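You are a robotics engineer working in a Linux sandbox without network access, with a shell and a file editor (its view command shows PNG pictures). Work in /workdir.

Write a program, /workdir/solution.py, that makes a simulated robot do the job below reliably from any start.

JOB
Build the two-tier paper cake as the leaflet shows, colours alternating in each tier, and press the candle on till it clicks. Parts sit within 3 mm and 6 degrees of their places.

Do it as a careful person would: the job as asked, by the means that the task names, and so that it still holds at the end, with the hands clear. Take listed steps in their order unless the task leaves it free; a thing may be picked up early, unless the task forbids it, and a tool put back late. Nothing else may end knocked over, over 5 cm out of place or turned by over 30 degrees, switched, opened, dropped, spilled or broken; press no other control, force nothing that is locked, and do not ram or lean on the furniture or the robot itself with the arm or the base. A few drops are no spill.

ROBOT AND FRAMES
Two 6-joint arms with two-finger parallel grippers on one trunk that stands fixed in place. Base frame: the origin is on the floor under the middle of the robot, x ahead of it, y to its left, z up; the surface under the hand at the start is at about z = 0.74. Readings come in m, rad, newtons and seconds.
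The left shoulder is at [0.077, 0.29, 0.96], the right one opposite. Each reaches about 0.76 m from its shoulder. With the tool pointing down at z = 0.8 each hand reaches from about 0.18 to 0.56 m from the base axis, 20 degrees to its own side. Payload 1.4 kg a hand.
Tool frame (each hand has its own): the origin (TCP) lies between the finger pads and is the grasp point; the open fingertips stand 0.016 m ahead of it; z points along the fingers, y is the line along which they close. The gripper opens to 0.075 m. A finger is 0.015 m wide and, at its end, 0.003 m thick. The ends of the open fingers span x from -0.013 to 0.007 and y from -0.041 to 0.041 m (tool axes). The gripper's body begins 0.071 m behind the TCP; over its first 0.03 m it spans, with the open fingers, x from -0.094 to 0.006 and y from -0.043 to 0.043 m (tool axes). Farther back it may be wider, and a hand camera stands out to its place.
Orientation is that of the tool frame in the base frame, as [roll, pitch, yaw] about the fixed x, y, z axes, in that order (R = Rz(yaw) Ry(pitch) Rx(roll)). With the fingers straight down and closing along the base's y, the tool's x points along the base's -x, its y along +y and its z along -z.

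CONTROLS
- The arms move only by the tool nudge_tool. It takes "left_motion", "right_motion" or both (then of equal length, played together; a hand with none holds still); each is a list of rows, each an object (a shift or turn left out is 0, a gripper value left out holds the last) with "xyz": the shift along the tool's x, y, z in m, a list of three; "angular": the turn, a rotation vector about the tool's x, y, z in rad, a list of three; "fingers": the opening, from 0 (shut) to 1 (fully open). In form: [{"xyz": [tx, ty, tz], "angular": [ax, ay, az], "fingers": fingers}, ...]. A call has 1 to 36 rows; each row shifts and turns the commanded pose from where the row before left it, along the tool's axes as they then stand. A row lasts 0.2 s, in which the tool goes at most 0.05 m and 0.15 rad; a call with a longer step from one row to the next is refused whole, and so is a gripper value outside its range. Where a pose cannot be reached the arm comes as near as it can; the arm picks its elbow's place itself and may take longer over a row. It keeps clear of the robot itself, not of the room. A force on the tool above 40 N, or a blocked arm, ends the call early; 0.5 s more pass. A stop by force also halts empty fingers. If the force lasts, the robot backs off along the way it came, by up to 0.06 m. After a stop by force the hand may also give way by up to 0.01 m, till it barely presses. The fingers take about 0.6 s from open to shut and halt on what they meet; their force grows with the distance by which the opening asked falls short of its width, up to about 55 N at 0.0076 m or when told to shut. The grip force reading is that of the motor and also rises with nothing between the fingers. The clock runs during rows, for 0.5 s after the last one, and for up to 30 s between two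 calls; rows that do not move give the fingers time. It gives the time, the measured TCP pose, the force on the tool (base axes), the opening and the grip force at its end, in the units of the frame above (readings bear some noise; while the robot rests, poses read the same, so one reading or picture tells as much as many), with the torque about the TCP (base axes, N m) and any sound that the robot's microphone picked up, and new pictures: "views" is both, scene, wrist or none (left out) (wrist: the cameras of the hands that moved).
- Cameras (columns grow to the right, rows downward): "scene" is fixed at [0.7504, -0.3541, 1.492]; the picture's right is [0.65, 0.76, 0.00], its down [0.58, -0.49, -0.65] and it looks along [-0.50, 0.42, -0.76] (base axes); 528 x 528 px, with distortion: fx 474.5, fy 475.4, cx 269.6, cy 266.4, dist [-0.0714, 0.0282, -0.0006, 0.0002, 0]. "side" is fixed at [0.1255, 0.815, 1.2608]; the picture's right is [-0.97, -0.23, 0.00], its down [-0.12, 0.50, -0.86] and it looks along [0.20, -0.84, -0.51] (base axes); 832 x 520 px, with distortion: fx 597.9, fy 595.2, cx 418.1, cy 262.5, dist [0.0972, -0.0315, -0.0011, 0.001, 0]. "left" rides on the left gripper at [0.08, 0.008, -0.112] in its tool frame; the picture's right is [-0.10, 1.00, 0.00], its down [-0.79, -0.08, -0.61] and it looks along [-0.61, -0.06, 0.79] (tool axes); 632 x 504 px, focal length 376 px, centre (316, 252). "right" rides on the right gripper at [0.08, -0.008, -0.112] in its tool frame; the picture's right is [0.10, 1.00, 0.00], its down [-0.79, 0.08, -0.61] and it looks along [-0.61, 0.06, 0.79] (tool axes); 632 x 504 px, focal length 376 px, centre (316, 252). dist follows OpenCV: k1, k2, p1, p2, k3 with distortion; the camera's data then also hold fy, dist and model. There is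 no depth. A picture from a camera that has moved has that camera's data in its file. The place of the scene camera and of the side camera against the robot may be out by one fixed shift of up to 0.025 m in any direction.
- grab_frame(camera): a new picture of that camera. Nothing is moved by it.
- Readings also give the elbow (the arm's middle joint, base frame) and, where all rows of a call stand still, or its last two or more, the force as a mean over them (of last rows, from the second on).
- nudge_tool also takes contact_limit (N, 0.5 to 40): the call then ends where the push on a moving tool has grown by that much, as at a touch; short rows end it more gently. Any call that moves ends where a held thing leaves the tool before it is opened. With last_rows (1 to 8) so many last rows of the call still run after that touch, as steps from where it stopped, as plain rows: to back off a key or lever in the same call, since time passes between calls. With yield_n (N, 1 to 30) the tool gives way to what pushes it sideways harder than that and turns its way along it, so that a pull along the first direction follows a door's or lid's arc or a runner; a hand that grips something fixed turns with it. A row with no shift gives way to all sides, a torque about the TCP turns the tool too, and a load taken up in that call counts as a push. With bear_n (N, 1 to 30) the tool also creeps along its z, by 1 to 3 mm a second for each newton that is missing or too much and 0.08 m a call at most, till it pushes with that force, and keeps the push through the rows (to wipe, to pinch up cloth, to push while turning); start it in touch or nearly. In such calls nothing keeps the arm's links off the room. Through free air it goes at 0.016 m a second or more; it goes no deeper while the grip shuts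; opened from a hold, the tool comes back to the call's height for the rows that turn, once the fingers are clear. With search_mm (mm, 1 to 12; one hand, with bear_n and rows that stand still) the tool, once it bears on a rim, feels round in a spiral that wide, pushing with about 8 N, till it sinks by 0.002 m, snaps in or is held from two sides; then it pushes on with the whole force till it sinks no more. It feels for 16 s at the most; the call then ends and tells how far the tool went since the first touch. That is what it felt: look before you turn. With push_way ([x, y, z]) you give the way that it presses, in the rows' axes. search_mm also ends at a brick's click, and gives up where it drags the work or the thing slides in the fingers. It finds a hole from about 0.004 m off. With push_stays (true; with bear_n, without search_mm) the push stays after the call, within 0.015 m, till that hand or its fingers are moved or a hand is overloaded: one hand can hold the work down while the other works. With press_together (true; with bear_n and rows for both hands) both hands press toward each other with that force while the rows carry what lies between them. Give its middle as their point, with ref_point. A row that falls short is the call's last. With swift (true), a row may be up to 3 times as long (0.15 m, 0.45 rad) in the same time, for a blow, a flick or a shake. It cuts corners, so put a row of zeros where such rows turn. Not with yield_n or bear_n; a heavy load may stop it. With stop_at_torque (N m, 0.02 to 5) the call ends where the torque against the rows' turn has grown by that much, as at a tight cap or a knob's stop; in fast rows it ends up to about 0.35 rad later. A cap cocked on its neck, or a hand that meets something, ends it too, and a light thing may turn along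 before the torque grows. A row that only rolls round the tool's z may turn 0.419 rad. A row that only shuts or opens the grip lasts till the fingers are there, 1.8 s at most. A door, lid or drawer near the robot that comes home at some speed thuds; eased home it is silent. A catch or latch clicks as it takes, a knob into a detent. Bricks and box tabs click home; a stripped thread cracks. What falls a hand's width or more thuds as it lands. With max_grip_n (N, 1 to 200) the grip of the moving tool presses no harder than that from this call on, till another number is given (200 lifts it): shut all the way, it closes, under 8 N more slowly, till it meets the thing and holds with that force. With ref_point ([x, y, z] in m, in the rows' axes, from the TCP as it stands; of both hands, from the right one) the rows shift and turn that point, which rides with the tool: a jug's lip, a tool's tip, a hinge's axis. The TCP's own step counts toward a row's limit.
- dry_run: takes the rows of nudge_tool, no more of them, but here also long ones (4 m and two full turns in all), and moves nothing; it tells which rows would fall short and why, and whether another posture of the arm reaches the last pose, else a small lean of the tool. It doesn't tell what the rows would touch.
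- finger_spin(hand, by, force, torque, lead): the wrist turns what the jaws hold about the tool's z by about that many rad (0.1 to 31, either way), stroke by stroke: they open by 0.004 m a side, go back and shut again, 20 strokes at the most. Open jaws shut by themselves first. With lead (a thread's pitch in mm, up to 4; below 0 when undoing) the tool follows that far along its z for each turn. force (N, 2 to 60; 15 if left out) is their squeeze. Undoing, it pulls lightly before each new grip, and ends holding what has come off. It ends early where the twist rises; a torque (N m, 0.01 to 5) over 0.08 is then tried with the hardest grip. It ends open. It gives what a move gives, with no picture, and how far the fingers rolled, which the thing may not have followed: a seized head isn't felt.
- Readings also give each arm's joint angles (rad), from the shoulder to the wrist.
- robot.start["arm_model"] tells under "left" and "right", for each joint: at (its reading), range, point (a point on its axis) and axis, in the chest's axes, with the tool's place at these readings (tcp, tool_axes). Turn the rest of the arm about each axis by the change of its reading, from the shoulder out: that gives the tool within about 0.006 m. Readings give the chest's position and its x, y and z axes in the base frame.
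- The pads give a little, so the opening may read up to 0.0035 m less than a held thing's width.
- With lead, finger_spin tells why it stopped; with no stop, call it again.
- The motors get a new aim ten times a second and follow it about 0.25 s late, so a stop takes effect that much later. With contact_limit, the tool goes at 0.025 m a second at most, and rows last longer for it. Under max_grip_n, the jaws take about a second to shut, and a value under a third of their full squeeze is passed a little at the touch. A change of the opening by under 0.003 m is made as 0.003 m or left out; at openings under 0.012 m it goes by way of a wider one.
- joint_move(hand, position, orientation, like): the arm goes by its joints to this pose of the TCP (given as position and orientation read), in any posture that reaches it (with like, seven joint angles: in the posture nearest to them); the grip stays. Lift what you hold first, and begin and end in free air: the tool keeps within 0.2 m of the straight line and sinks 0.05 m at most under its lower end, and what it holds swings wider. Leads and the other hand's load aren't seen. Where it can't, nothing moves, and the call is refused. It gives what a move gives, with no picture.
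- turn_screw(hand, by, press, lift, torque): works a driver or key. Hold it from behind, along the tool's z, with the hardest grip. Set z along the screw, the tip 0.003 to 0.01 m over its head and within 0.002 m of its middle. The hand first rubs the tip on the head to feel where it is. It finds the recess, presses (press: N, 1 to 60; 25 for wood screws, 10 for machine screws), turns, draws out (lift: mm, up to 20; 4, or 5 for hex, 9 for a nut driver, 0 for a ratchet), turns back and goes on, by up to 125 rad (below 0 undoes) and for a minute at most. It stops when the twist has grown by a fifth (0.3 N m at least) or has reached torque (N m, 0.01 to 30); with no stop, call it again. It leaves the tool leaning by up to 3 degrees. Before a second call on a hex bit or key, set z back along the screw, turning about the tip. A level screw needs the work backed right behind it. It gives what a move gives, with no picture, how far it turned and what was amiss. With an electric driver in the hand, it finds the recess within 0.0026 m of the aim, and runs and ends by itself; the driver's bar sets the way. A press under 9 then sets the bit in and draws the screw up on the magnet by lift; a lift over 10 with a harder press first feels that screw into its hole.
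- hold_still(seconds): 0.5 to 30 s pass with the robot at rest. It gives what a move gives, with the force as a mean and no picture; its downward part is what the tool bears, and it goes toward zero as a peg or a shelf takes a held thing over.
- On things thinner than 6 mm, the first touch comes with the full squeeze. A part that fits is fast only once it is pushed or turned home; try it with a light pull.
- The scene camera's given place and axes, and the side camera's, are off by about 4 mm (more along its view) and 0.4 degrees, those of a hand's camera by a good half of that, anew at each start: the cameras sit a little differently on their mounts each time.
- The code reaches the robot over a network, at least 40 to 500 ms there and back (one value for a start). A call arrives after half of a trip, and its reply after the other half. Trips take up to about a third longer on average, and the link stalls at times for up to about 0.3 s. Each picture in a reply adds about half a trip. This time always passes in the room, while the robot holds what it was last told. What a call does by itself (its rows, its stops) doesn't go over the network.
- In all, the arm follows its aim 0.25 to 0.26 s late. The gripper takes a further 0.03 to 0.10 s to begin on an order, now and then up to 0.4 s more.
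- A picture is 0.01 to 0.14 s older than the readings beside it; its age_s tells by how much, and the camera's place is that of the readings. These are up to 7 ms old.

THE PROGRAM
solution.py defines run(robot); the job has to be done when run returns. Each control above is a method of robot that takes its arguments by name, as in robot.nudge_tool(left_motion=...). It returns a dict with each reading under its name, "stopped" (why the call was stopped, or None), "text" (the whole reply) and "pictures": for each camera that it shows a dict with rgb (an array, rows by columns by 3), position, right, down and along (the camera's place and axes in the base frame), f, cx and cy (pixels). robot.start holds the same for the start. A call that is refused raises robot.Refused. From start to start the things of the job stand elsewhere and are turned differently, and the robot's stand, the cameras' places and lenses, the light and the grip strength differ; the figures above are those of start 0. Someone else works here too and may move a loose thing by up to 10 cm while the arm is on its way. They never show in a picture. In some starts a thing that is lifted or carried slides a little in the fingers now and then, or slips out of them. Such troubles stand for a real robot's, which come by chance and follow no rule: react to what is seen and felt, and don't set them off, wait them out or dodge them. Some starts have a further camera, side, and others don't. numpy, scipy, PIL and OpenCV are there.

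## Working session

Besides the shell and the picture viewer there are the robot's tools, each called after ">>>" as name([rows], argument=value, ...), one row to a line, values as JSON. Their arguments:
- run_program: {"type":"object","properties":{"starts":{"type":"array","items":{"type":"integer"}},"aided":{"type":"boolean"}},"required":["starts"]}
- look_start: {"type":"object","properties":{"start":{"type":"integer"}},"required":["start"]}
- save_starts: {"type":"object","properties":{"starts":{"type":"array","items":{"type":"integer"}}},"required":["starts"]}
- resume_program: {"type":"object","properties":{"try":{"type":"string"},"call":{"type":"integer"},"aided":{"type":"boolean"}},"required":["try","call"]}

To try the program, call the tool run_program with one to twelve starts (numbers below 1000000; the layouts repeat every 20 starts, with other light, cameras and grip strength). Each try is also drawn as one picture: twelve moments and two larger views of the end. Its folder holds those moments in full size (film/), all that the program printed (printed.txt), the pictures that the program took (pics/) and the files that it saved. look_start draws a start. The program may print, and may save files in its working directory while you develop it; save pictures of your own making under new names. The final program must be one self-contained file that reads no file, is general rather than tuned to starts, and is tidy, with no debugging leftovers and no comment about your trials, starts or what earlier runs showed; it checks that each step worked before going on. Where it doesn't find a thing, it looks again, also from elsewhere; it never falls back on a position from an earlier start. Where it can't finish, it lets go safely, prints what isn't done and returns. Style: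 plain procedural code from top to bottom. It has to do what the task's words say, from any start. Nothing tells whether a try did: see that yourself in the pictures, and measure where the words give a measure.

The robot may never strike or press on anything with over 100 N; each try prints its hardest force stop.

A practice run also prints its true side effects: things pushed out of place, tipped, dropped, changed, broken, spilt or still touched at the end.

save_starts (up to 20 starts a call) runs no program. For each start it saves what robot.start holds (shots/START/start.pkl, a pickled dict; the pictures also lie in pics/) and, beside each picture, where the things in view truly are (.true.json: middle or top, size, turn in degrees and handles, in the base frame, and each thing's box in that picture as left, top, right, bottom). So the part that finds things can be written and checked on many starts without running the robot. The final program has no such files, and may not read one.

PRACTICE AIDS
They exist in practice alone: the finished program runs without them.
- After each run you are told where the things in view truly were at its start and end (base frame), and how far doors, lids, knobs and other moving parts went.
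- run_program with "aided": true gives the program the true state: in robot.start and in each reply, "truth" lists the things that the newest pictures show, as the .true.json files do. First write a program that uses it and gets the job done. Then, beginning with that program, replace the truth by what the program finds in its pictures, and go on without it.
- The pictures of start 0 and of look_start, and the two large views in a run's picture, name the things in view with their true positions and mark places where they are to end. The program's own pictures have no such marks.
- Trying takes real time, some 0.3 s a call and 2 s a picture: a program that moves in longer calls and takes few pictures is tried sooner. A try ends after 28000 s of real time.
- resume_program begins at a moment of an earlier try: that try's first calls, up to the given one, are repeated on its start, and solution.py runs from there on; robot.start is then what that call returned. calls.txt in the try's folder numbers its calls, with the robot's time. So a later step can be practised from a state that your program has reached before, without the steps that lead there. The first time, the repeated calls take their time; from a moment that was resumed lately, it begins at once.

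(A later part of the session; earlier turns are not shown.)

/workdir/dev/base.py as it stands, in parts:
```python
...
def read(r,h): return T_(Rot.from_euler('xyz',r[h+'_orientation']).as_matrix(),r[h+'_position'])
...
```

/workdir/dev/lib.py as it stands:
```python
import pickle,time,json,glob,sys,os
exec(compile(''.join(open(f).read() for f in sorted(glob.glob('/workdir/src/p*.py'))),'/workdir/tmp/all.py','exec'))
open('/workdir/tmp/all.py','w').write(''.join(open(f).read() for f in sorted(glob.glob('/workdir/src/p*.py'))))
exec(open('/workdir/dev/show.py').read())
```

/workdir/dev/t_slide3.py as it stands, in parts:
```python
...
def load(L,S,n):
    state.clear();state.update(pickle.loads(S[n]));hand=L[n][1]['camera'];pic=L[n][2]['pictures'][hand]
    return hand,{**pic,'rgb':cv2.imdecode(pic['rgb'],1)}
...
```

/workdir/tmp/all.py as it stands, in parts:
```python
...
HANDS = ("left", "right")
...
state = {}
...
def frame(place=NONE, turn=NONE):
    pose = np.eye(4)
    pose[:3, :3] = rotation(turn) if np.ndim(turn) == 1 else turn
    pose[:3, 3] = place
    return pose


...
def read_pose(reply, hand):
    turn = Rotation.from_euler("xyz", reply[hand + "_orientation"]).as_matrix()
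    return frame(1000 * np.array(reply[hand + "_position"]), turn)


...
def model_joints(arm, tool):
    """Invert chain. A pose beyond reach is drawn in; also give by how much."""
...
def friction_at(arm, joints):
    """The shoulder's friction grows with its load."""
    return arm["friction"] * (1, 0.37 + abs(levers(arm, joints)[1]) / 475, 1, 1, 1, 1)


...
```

View /workdir/tmp/m.png

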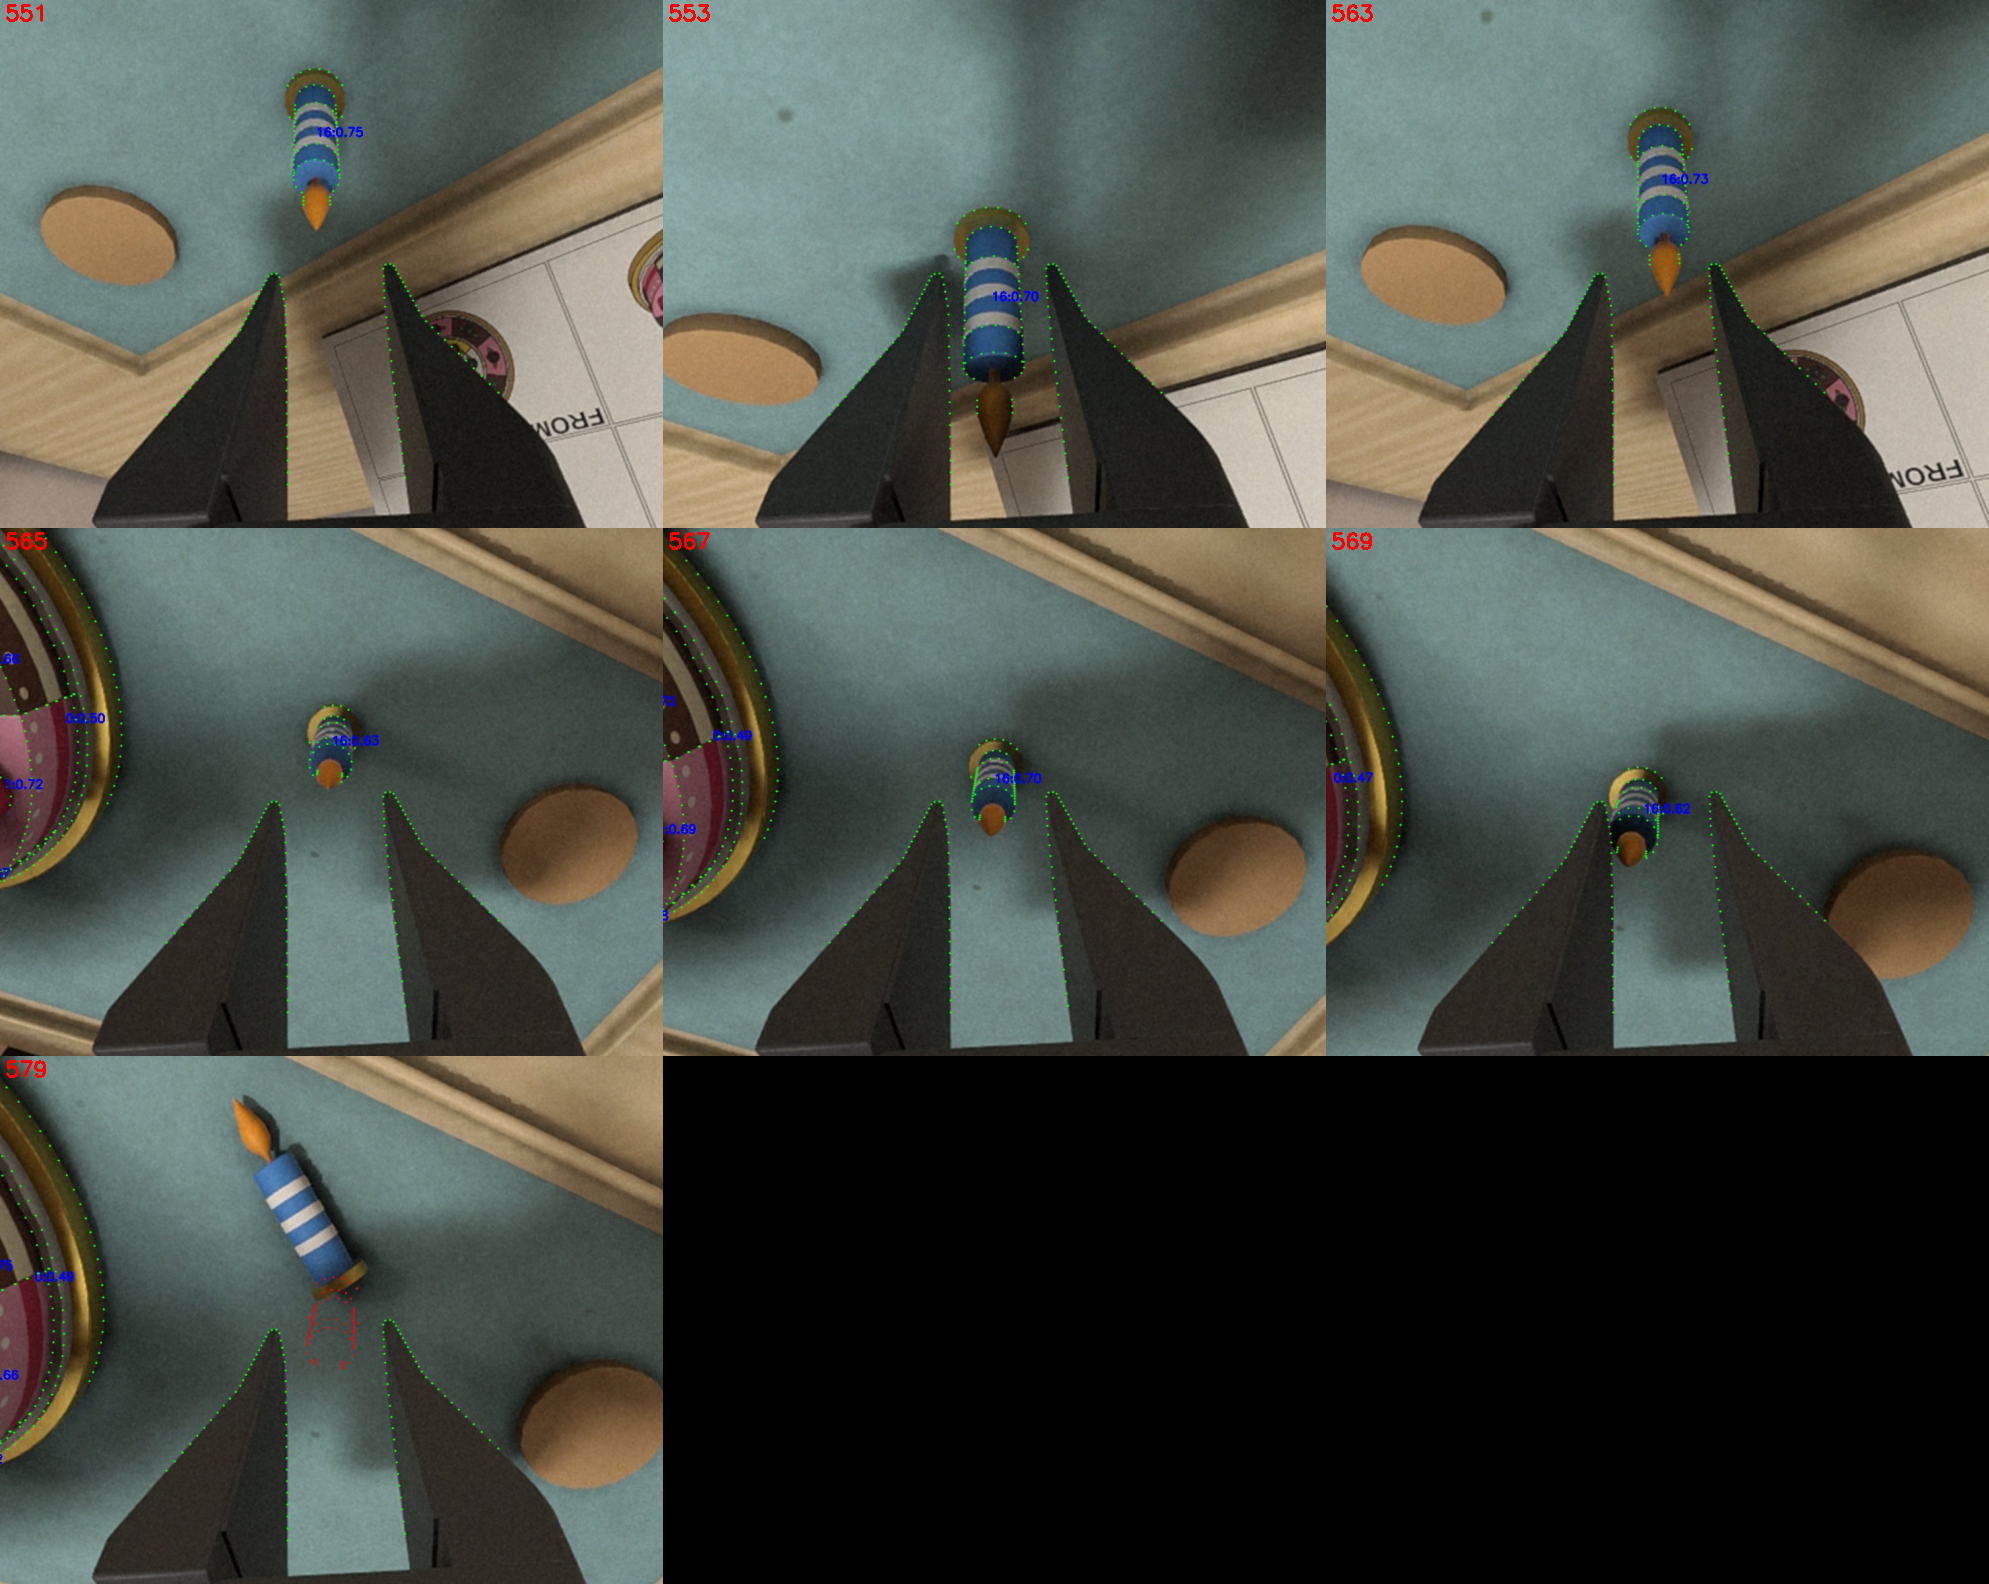

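```bash
cd /workdir; cat > dev/t_joint.py <<'E'
exec(open('/workdir/dev/lib.py').read())
# t_joint.py run a b : per call, the largest aim and final aim minus the joints reached (mrad)
np.set_printoptions(precision=0,suppress=True,linewidth=200)
r=sys.argv[1];L=pickle.load(open(f'/workdir/runs/{r}/log.pkl','rb'));S=pickle.load(open(f'/workdir/runs/{r}/states.pkl','rb'))
a,b=int(sys.argv[2]),int(sys.argv[3]);n0=max(n for n in S if isinstance(n,int) and n<=a)
state.clear();state.update(pickle.loads(S[n0]));cmd={h:state[h]['command'] for h in HANDS}
for n in range(n0+1,b+1):
    name,kw,rep=L[n]
    if n in S:
        st=pickle.loads(S[n]);h=kw['camera'];cmd={k:st[k]['command'] for k in HANDS};print(n,'   lead',1e3*st[h]['lead'],'fric',1e3*friction_at(st[h],model_joints(st[h],read_pose(rep,h))[0]))
    if name=='nudge_tool':
        h='left' if 'left_motion' in kw else 'right';aims=[]
        for row in kw[h+'_motion']:
            cmd[h]=cmd[h]@frame(1e3*np.array(row['xyz']),row['angular']);aims.append(model_joints(state[h],cmd[h])[0])
        q=model_joints(state[h],read_pose(rep,h))[0]
        print(n,h,'push',1e3*(aims[max(-2,-len(aims))]-q),'rest',1e3*(aims[-1]-q),'q',1e3*q,rep[h+'_wrist_force'])
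E
OMP_NUM_THREADS=1 python3 dev/t_joint.py 031_start203 540 578
```

```text
539 right push [ -0.  -4.   9. -14.   8.   1.] rest [ -0.  -4.   9. -14.   8.   1.] q [ 1057.   832.  1194.  1060.  1703. -1862.] [-0.8, -0.8, -0.1]
540 right push [ -4. -41.   2.   0.   3.  -3.] rest [ -2. -15.  18. -16.   3.  -1.] q [ 1056.   809.  1059.  1223.  1703. -1865.] [-0.9, 0.2, -0.7]Traceback (most recent call last):
  File "/workdir/dev/t_joint.py", line 10, in <module>
    st=pickle.loads(S[n]);h=kw['camera'];cmd={k:st[k]['command'] for k in HANDS};print(n,'   lead',1e3*st[h]['lead'],'fric',1e3*friction_at(st[h],model_joints(st[h],read_pose(rep,h))[0]))
                                                                                                                                                                     ~~~~~~~~~^^^^^^^
  File "/workdir/tmp/all.py", line 276, in read_pose
    turn = Rotation.from_euler("xyz", reply[hand + "_orientation"]).as_matrix()
                                      ~~~~~^^^^^^^^^^^^^^^^^^^^^^^
KeyError: 'right_orientation'
```

View /workdir/runs/031_start203/film.png

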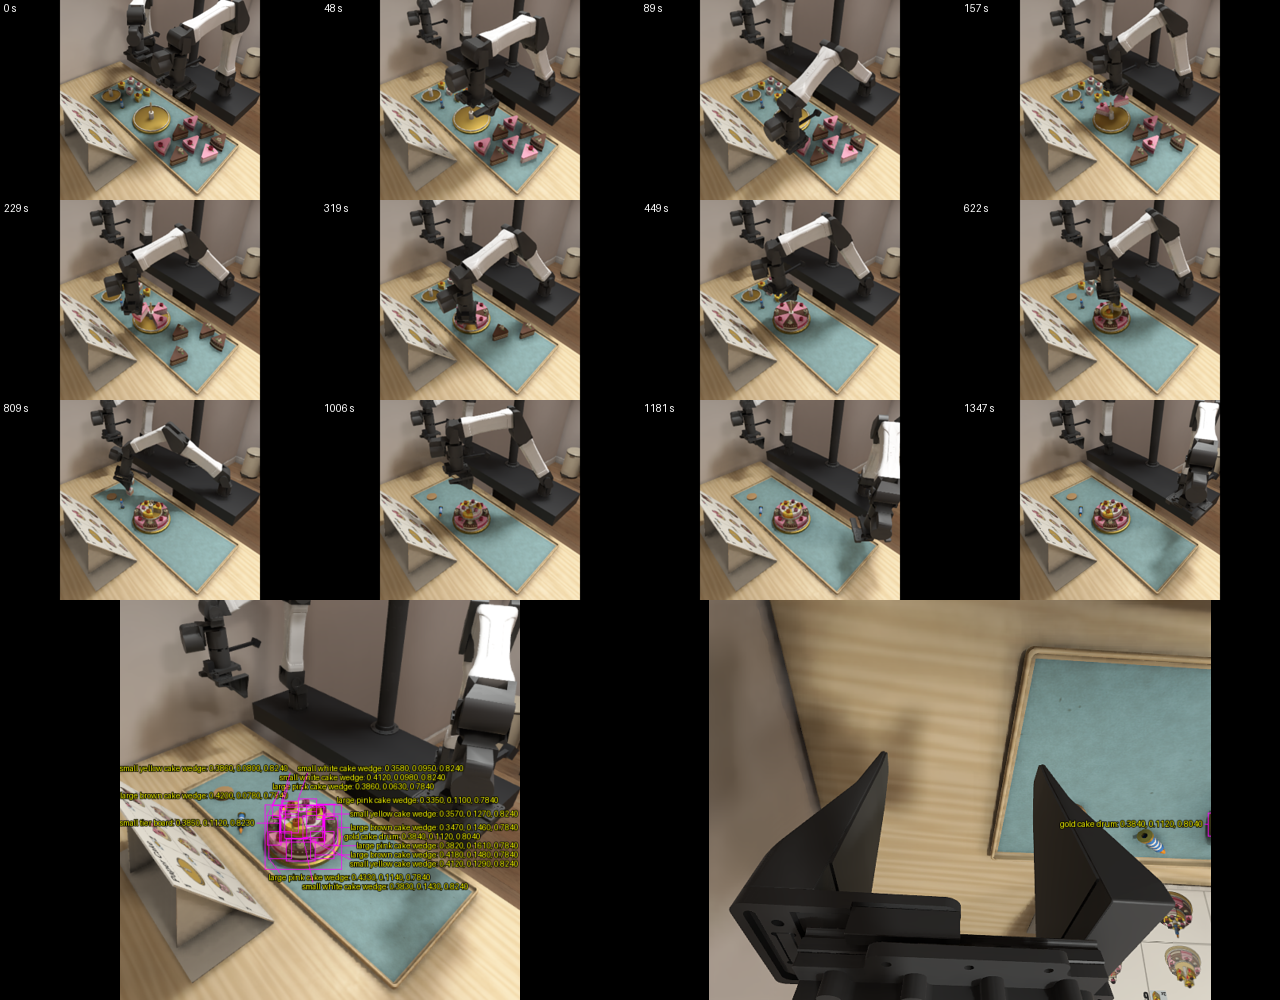

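```bash
cd /workdir; sed -i "s/model_joints(st\[h\],read_pose(rep,h))/model_joints(st[h],read_pose(st['reply'],h))/" dev/t_joint.py; OMP_NUM_THREADS=1 python3 dev/t_joint.py 031_start203 547 578 | cut -c1-190; grep -v " dry " runs/031_start203/trace.txt | grep -E "settle False|travel left" | cut -c1-130 | tail -52 | head -24
```

```text
548 left push [  1.  -2.  56. -38.   9.  -3.] rest [ -0. -23.  37. -22.   9.  -3.] q [ 785.  938.  946.  931. 1688.  232.] [0.3, -0.8, 0.9]
549    lead [ -5. -15.   8. -11.   1.  -6.] fric [11. 19. 21. 18. 13. 18.]
550 left push [ -8.  -8.  38. -15.  16. -13.] rest [  2. -27.  59. -33.   3.   5.] q [ 775. 1042.  796.  967. 1692.  214.] [0.2, -0.6, 1.1]
551    lead [ -5. -15.   8. -11.   1.  -3.] fric [11. 17. 19. 16. 14. 16.]
552 left push [  9.  -7.  61. -42.   9.   3.] rest [  1. -24.  42. -25.   6. -12.] q [ 778. 1107.  947.  758. 1689.  238.] [-2.2, 2.1, -0.4]
553    lead [ -5. -15.   8. -11.   1.  -6.] fric [11. 17. 21. 18. 14. 15.]
554 left push [  8. -36.  58. -40.  15. -13.] rest [  0. -24.  43. -27.   5.  -3.] q [ 778. 1108.  944.  761. 1690.  226.] [-1.1, 1.4, 0.9]
555 left push [ 10. -44.  69. -45.  17.   5.] rest [ -3. -24.  36. -16.   3.  -5.] q [ 781. 1108.  951.  749. 1692.  227.] [-2.8, 1.6, -0.3]
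556 left push [ 13. -52.  61. -42.  20.  -5.] rest [ -2. -23.  28.  -9.   4.  -5.] q [ 781. 1108.  959.  743. 1691.  227.] [-3.1, 3.4, 0.0]
557 left push [ 13. -57.  66.  -9.  19.   5.] rest [ -4. -20.  33. -21.   1.  -5.] q [ 783. 1105.  954.  754. 1695.  228.] [-3.5, 3.6, 0.0]
558 left push [ -4. -63.  68. -38.   2.  -5.] rest [ -4. -22.  35. -25.   2.  -5.] q [ 782. 1106.  952.  758. 1693.  227.] [-3.5, 3.2, 0.6]
559 left push [  4. -63.  65. -38.   2.   2.] rest [ -4. -21.  32. -11.   2.  -8.] q [ 783. 1105.  955.  745. 1693.  231.] [-3.0, 4.4, 0.1]
560 left push [  6. -64.  65. -14.   3. -15.] rest [ -3. -22.  32. -14.   3.  -5.] q [ 782. 1106.  955.  748. 1691.  227.] [-2.2, 3.0, -0.4]
561 left push [ -3. -22.  32. -13.   3.  -5.] rest [ -3. -22.  32. -13.   3.  -5.] q [ 782. 1106.  955.  747. 1692.  227.] [-3.2, 3.5, 0.0]
562 left push [ -4. -58.  20.   0.   2.  -5.] rest [ -4. -42.  40. -18.   2.  -5.] q [ 781. 1077.  828.  904. 1691.  226.] [2.5, -3.2, -0.5]
563    lead [ -5. -15.   8. -11.   1.  -6.] fric [11. 19. 19. 17. 14. 15.]
564 left push [  2. -89. 100. -57.   5.  -2.] rest [  1. -70.  81. -40.   5.  -2.] q [  918.  1223.   491.  1405.  1774. -1721.] [1.8, -2.5, -0.5]
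565    lead [ -5. -15.   8. -11.   1.  -6.] fric [11. 21. 21. 19. 14. 15.]
566 left push [ -7. -74.  76. -42.  17. -10.] rest [  4. -52.  55. -23.   3.   5.] q [  900.  1210.   568.  1330.  1776. -1744.] [1.8, -3.0, -0.1]
567    lead [ -3. -15.   8. -11.   2.  -3.] fric [10. 24. 21. 21. 14. 13.]
568 left push [  -2.   32.  112. -110.  -64.    5.] rest [-12.   8.  91. -89. -64.  -8.] q [  919.  1198.   697.  1181.  1842. -1725.] [-1.6, -2.2, 10.4]
569    lead [ -3. -12.   8. -11.   2.  -4.] fric [10. 27. 21. 21. 14. 12.]
570 left push [ -20.   29.  110. -104.  -74.  -20.] rest [-13.  11.  96. -89. -64. -12.] q [  917.  1197.   700.  1176.  1840. -1727.] [-4.4, 2.1, 10.2]
571 left push [   4.   40.  128.  -69. -102.  -11.] rest [ 22.  -2.  95. -36. -74.   5.] q [  882.  1209.   701.  1123.  1849. -1743.] [-2.9, 6.5, 5.2]
572 left push [  24.   32.  136.  -76. -122.    9.] rest [ 17.  -9. 103. -43. -93.   1.] q [  887.  1217.   693.  1130.  1869. -1739.] [-0.7, 5.7, 5.5]
573 left push [  34.   37.  106.  -39. -156.   16.] rest [  17.   -5.   73.   -6. -127.    2.] q [  887.  1212.   722.  1093.  1903. -1740.] [3.0, 0.9, 7.3]
574 left push [  35.   38.  102.    8. -156.   22.] rest [  17.   -4.   69.   -7. -127.    2.] q [  887.  1211.   726.  1094.  1903. -1741.] [3.5, -0.1, 7.2]
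575 left push [  35.   39.  100.  -27. -154.   21.] rest [  17.   -3.   67.  -46. -125.   -6.] q [  887.  1210.   728.  1133.  1901. -1733.] [1.1, 2.7, 7.3]
576 left push [ 12.   7.  57. -37. -62. -12.] rest [ -6. -35.  24. -22. -33.  -4.] q [  910.  1242.   771.  1109.  1809. -1735.] [-0.5, 1.4, 2.0]
577 left push [ -5. -37.  29. -26. -29.  -5.] rest [ -5. -37.  29. -26. -29.  -5.] q [  909.  1244.   766.  1113.  1805. -1734.] [-0.1, -0.3, 1.1]
578 left push [ -2. -67.  42. -12.   7.  -2.] rest [ -2. -40.  63. -33.   7.  -2.] q [  907.  1219.   617.  1281.  1800. -1737.] [-0.1, -0.9, -0.3]
 473  795.2 travel left [ 332. -128.  846.] [ 2.1 -2.5  2.5 -0.4  0.1  0.1] q [1.02 0.91 1.02 0.88 1.67 0.18]
 485  810.8 settle False 7 [ 1.1 -2.4  2.9 -0.3 -0.1  0. ]
 489  823.4 travel left [381. 156. 915.] [ 2.2 -1.7 -0.4 -0.2 -0.  -0.4] q [0.47 0.29 1.73 1.   1.92 1.25]
 509  856.1 travel left [250. 440. 960.] [ 0.8 -3.5 -2.3  0.3  0.1  0.1] q [-0.5  -0.    1.92  1.22  1.62 -0.52]
 546  925.1 travel left [382. 105. 907.] [ 3.9 -0.8  1.4 -0.3 -0.4 -0.2] q [0.48 0.67 1.22 1.31 1.57 0.54]
 548  930.7 travel left [429. -56. 850.] [ 3.5 -1.6  3.7 -0.6 -0.1 -0. ] q [0.78 0.94 0.95 0.93 1.69 0.23]
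 560  947.2 settle False 7 [ 4.  -3.2  3.2 -0.6 -0.5 -0. ]
 564  959.6 travel left [436. -69. 849.] [ 3.5 -0.  -9.1  0.3  0.5  0.2] q [ 0.92  1.22  0.49  1.41  1.77 -1.72]
 576  975.7 settle False 7 [ 1.5  4.1 -5.1  2.  -0.9 -0.2]
 582  990.9 travel left [250. 440. 960.] [ 1.1 -1.8 -3.5  0.6 -0.7  0. ] q [-0.5  -0.01  1.94  1.19  1.62 -0.52]
 589 1005.5 travel left [370.  86. 962.] [ 2.8 -1.1 -1.  -0.3  0.1  0. ] q [0.59 0.61 1.1  1.42 1.62 0.24]
 591 1009.2 travel left [312. 264. 965.] [ 2.  -0.1 -2.2 -0.2 -0.2 -0.1] q [0.15 0.2  1.7  1.34 1.61 0.06]
 593 1012.8 travel left [430. 265. 962.] [ 0.8 -0.1  1.1  0.  -0.2  0. ] q [0.11 0.58 1.13 1.42 1.62 0.04]
 596 1017.1 travel left [250. 440. 960.] [ 0.7 -3.3 -4.2  0.1  0.1  0.3] q [-0.5   0.    1.93  1.21  1.62 -0.52]
 608 1035.5 travel left [250. 293. 964.] [ 0.2 -1.2 -2.5 -0.2 -0.2 -0.1] q [0.05 0.13 1.85 1.45 1.6  0.02]
 611 1039.1 travel left [250. 440. 960.] [-0.8 -2.8 -2.3  0.3  0.3  0.3] q [-0.5  -0.    1.92  1.22  1.63 -0.52]
 618 1053.8 travel left [518. 266. 950.] [ 0.5  0.6 -0.3 -0.2  0.2 -0.1] q [0.09 0.8  0.81 1.33 1.63 0.04]
 621 1058.6 travel left [266. 437. 965.] [-0.2 -2.1 -1.2  0.3  0.  -0.1] q [-0.51  0.15  1.75  1.33  1.64 -0.17]
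 623 1062.2 travel left [413. 434. 962.] [-1.  -1.7  1.5  0.1 -0.3  0.1] q [-0.32  0.59  1.12  1.42  1.62 -0.12]
 626 1066.3 travel left [250. 440. 960.] [ 2.1 -1.5 -0.1  0.3 -0.3  0.3] q [-0.5   0.    1.91  1.22  1.62 -0.52]
 635 1081.4 travel left [370.  86. 962.] [ 1.9 -1.6  1.2 -0.2  0.2  0.1] q [0.59 0.62 1.08 1.44 1.62 0.24]
 637 1084.2 travel left [459.  94. 950.] [ 2.5 -0.4  1.1 -0.  -0.1  0.2] q [0.49 0.75 0.9  1.29 1.66 0.21]
 640 1088.2 travel left [250.  82. 965.] [ 2.9 -2.   0.6 -0.5 -0.1  0.2] q [0.8  0.33 1.52 1.38 1.59 0.29]
 643 1093.8 travel left [250. 440. 960.] [ 0.4 -2.3 -0.7  0.2 -0.   0. ] q [-0.5  -0.    1.92  1.22  1.62 -0.52]
```

```bash
cd /workdir; cat > dev/t_lead.py <<'E'
import pickle,sys,glob,numpy as np
np.set_printoptions(precision=0,suppress=True,linewidth=200)
if len(sys.argv)>2 and sys.argv[2] in('left','right'):
    S=pickle.load(open(f'/workdir/runs/{sys.argv[1]}/states.pkl','rb'));h=sys.argv[2];last=None
    for n in [n for n in S if isinstance(n,int)]:
        l=1e3*pickle.loads(S[n])[h]['lead']
        if last is None or abs(l-last).max()>3.5: print(n,l,end='; ');last=l
else:
  for d in sum((sorted(glob.glob('/workdir/runs/%s*'%a)) for a in sys.argv[1:]),[]):
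    S=pickle.load(open(d+'/states.pkl','rb'));A=[pickle.loads(S[n]) for n in S if isinstance(n,int)][-60:]
    print(d[-8:],*[1e3*np.mean([a[h]['lead'] for a in A],0) for h in('left','right')])
E
python3 dev/t_lead.py 031_start203 left; echo; grep '!!' runs/031_start203/trace.txt | cut -c1-250; python3 dev/t_lead.py 031 029
```

```text
0 [ 0. -4. -1. -2.  0.  0.]; 47 [-0. -4.  5. -4.  0. -1.]; 54 [-0. -8.  8. -6.  0. -1.]; 78 [-1. -4.  4. -7.  0. -1.]; 133 [-4. -3.  3. -8.  0. -5.]; 150 [-4. -7.  8. -8.  0. -5.]; 183 [-5. -5.  4. -7. -0. -6.]; 203 [-5. -9.  8. -6. -0. -7.]; 270 [ -4. -11.   8. -10.  -1.  -7.]; 323 [ -4. -15.   8. -10.  -1.  -9.]; 353 [ -1. -15.   8.  -8.  -1.  -5.]; 393 [ -4. -14.   5.  -3.   0.  -6.]; 433 [ -4. -15.   8.  -8.   0.  -6.]; 599 [ -4. -15.   5.  -3.   2.  -6.]; 614 [ -4. -15.  -0.   2.   2.  -6.]; 638 [ -4. -15.   2.  -3.   2.  -8.]; 651 [ -3. -14.   6.  -3.   3.  -8.]; 660 [ -5. -12.   3.   1.   3.  -9.]; 691 [ -5.  -8.  -3.   3.   2. -10.]; 700 [ -5. -10.   3.  -1.   2. -10.]; 715 [ -5. -14.   5.  -0.   4.  -9.]; 745 [ -5. -14.   1.   1.   2. -10.]; 753 [ -5. -11.  -4.   4.   2. -10.]; 763 [ -5. -11.   2.  -0.   2. -10.]; 
start200 [-2. -4. -0.  1.  2. -1.] [ 0. -6. -3.  0.  1. -0.]
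start201 [-0. -5. -9.  5.  2. -0.] [ 0. -1. -4. -3.  1.  2.]
start202 [-0. -3.  4. -7.  2.  0.] [-4. -1. -6. -5.  1. -4.]
start203 [ -4. -13.   3.  -2.   2.  -8.] [ -5.  -6.   7. -10.   1.  -7.]
start204 [ 1. -4. -3.  2. -0. -1.] [-1. -1.  0. -5.  1. -0.]
start205 [ 0.  3. -9.  3.  3.  2.] [  2.   0. -10.   1.   1.  -2.]
start206 [-0. -7. -3. -0.  4. -1.] [ -1.   1. -10.   6.  -2.  -1.]
start207 [  2. -15.   4.   1.  -0.   0.] [ 1.  0. -5.  1. -0.  2.]
start209 [ 2. -4. -4.  6.  1.  3.] [ 0. -1. -5. -5. -2.  0.]
start210 [ -1. -10.   5.  -7.   3.  -1.] [ 3. -1. -9.  6.  1.  4.]
start212 [-1. -7.  2. -4.  1. -1.] [-1. -4. -5.  2. -0. -0.]
start213 [ 4. -5. -4.  3.  2. -2.] [-1.  2. -9.  4. -2. -2.]
start148 [ 2. -5. -4.  2.  1.  1.] [ 1.  2. -7.  1. -1.  2.]
start160 [-2. -8.  4. -4.  2. -1.] [-1. -7. -0.  1.  2. -2.]
start164 [-3. -5. -5.  3. -1. -5.] [ 0. -1. -3. -0. -1. -0.]
start168 [ 1. -3. -4.  2.  4.  1.] [-3. -3. -2.  0. -1. -1.]
start171 [ 5.  3. -5. -3.  1.  5.] [ 1. -2. -6.  3. -0.  1.]
start173 [ 3. -3. -7.  2.  1.  3.] [ 4. -9.  1.  1.  3.  3.]
start174 [ 1. -8.  3. -7.  0.  2.] [-3. -6.  0. -3.  2. -2.]
start179 [ -4. -14.   7.  -6.  -1.  -3.] [ 2. -4.  1. -4.  0.  4.]
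```

```bash
cd /workdir && wc -l src/p*.py && cat src/p1*.py src/p3*.py
```

```text
   79 src/p1_geometry.py
  180 src/p2_models.py
  124 src/p3_arms.py
  562 src/p4_vision.py
  211 src/p5_motion.py
  164 src/p6_plan.py
  545 src/p7_job.py
 1865 total
"""Build the two-tier paper cake and press the candle on.

The hand cameras fit outline models of the parts. One Kalman filter holds the poses of the
parts together with the errors of both arms, so every picture also calibrates the arm.
Lengths are in millimetres and angles in radians.
"""
import cv2
import numpy as np
from numpy.linalg import inv, norm
from scipy.optimize import linear_sum_assignment
from scipy.spatial.transform import Rotation

HANDS = ("left", "right")
UP = np.array([0.0, 0.0, 1.0])
NONE = np.zeros(3)
DEGREE = np.pi / 180
TRAY_HEIGHT = 745.0

state = {}


# ---------------------------------------------------------------- frames

def rotation(vector):
    return cv2.Rodrigues(np.array(vector, float))[0]


def rotation_vector(matrix):
    return Rotation.from_matrix(matrix[:3, :3]).as_rotvec()


def frame(place=NONE, turn=NONE):
    pose = np.eye(4)
    pose[:3, :3] = rotation(turn) if np.ndim(turn) == 1 else turn
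    pose[:3, 3] = place
    return pose


def shifted(pose, shift):
    return frame(shift) @ pose


def carried(pose, points):
    return np.asarray(points) @ pose[:3, :3].T + pose[:3, 3]


def skew(v):
    return np.array([[0, -v[2], v[1]], [v[2], 0, -v[0]], [-v[1], v[0], 0]])


def adjoint(pose):
    """Map a small shift and turn in the axes of pose to a twist about the base origin."""
    matrix = np.zeros((6, 6))
    matrix[:3, :3] = matrix[3:, 3:] = pose[:3, :3]
    matrix[:3, 3:] = skew(pose[:3, 3]) @ pose[:3, :3]
    return matrix


def angle_about(axis, a, b):
    return np.arctan2(axis @ skew(a) @ b, a @ b - (a @ axis) * (b @ axis))


def wrapped(angle):
    return (angle + np.pi) % (2 * np.pi) - np.pi


def heading(pose):
    return np.arctan2(pose[1, 0], pose[0, 0])


def tilt(pose):
    return np.arccos(np.clip(pose[2, 2], -1, 1))


def between(a, b, share):
    turn = rotation_vector(a[:3, :3].T @ b[:3, :3])
    return frame(a[:3, 3] + share * (b[:3, 3] - a[:3, 3]), a[:3, :3] @ rotation(share * turn))


# ---------------------------------------------------------------- arms

# The errors of an arm, as the filter holds them.
OFFSET, SAG, STAND, PLAY, MOUNT = slice(0, 6), slice(6, 12), slice(12, 18), slice(18, 24), slice(24, 30)
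ERROR_SPREAD = np.r_[[0.035] * 6, 0, 2e-5, 3e-5, 8e-5, 8e-5, 0, [20] * 3, [0.012] * 3,
                     [0.6] * 3, [0.0035] * 3, [1.5] * 3, [0.003] * 3]
ARM_SIZE = len(ERROR_SPREAD)
JOINTS = [0, 1, 3, 4, 5, 6]
LEAST_BEND = 0.25
# A joint starts to turn when its aim is FRICTION away from the middle of its dead band, which lies at LEAD.
FRICTION = np.array([0.008, 0.019, 0.015, 0.015, 0.013, 0.016])
LEAD = np.array([0, -0.004, -0.001, -0.002, 0, 0])
STIFFNESS = 1000 * np.array([72, 72, 72, 24, 10, 10])


def read_pose(reply, hand):
    turn = Rotation.from_euler("xyz", reply[hand + "_orientation"]).as_matrix()
    return frame(1000 * np.array(reply[hand + "_position"]), turn)


def camera_pose(picture):
    axes = np.transpose([picture["right"], picture["down"], picture["along"]])
    return frame(1000 * np.array(picture["position"]), Rotation.from_matrix(axes).as_matrix())


def load_arm(start, hand):
    model, chest = start["arm_model"][hand], np.array(start["chest position"])
    axes = np.array(model["axis"])[JOINTS]
    axes /= norm(axes, axis=1)[:, None]
    points = 1000 * (np.array(model["point"])[JOINTS] + chest)
    tool = Rotation.from_matrix(np.transpose(model["tool_axes"])).as_matrix()
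    first = HANDS.index(hand) * ARM_SIZE
    return {"at": np.array(model["at"])[JOINTS], "range": np.array(model["range"])[JOINTS],
            "axes": axes, "points": points, "tool": frame(1000 * (model["tcp"] + chest), tool),
            "wrist": points[5] + axes[5] * (axes[5] @ (points[4] - points[5])),
            "mount": inv(read_pose(start, hand)) @ camera_pose(start["pictures"][hand]),
            "errors": np.zeros(ARM_SIZE), "columns": slice(first, first + ARM_SIZE),
            "command": read_pose(start, hand), "lead": LEAD.copy(), "friction": FRICTION.copy(),
            "teal": np.array([-0.2, -0.01, 4.92, 1.0])}


def chain(arm, joints):
    """The tool's pose by the arm model, and the twist of each joint."""
    pose, twists = np.eye(4), np.zeros((6, 6))
    for i, (axis, point) in enumerate(zip(arm["axes"], arm["points"])):
        twists[3:, i] = pose[:3, :3] @ axis
        twists[:3, i] = skew(carried(pose, point)) @ twists[3:, i]
        turn = rotation(axis * (joints[i] - arm["at"][i]))
        pose = pose @ frame(point - turn @ point, turn)
    return pose @ arm["tool"], twists


def model_joints(arm, tool):
    """Invert chain. A pose beyond reach is drawn in; also give by how much."""
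    (swing, pitch, _, _, yaw, roll), points = arm["axes"], arm["points"]
    motion = tool @ inv(arm["tool"])
    wrist = carried(motion, arm["wrist"]) - points[0]
    base = angle_about(swing, arm["wrist"] - points[0], wrist)
    back = rotation(-base * swing)
    turn = back @ motion[:3, :3]
    total = angle_about(pitch, skew(pitch) @ roll, skew(pitch) @ turn @ roll)
    turn = rotation(-total * pitch) @ turn
    fifth = angle_about(yaw, roll, turn @ roll)
    sixth = angle_about(roll, yaw, rotation(-fifth * yaw) @ turn @ yaw)
    upper, fore = points[2] - points[1], points[3] - points[2]
    span = points[0] + back @ wrist + rotation(total * pitch) @ (points[3] - arm["wrist"]) - points[1]
    squares, product = upper @ upper + fore @ fore, 2 * norm(upper) * norm(fore)
    room = np.sqrt(max(squares + product * np.cos(LEAST_BEND) - span[2] ** 2, 1.0))
    short = max(norm(span[:2]) - room, 0.0)
    span[:2] *= 1 - short / norm(span[:2])
    elbow = np.arccos(np.clip((span @ span - squares) / product, -1, 1)) - angle_about(pitch, upper, fore)
    shoulder = angle_about(pitch, upper + rotation(elbow * pitch) @ fore, span)
    joints = arm["at"] + (base, shoulder, elbow, total - shoulder - elbow, fifth, sixth)
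    return wrapped(joints), short


def levers(arm, joints):
    """How fast each joint lifts the gripper's weight."""
    pose, twists = chain(arm, joints)
    return twists[2] - skew(carried(pose, (-40, 0, -100)))[2] @ twists[3:]


def friction_at(arm, joints):
    """The shoulder's friction grows with its load."""
    return arm["friction"] * (1, 0.37 + abs(levers(arm, joints)[1]) / 475, 1, 1, 1, 1)


def corrections(arm):
    errors, shoulder = arm["errors"], frame(arm["points"][0])
    return shoulder @ frame(*errors[STAND].reshape(2, 3)) @ inv(shoulder), frame(*errors[PLAY].reshape(2, 3))


def true_tool(arm, joints):
    """The tool's true pose at these readings, and its twist for each error of the arm."""
    lever, (stand, play) = levers(arm, joints), corrections(arm)
    pose, twists = chain(arm, joints + arm["errors"][OFFSET] + arm["errors"][SAG] * lever)
    pose, twists = stand @ pose @ play, adjoint(stand) @ twists
    return pose, np.hstack([twists, twists * lever, adjoint(frame(arm["points"][0])), adjoint(pose), np.zeros((6, 6))])


def joints_for(arm, tool):
    """Invert true_tool; also give how far the pose lies beyond reach."""
    stand, play = corrections(arm)
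    joints, short = model_joints(arm, inv(stand) @ tool @ inv(play))
    joints = joints - arm["errors"][OFFSET]
    return joints - arm["errors"][SAG] * levers(arm, joints), short


def joint_room(arm, joints):
    return min((joints - arm["range"][:, 0]).min(), (arm["range"][:, 1] - joints).min())


def joints_now(hand):
    return model_joints(state[hand], read_pose(state["reply"], hand))[0]


def tool_now(hand):
    return true_tool(state[hand], joints_now(hand))[0]


def gap_now(hand):
    return 1000 * state["reply"][hand + "_finger_gap"]
```

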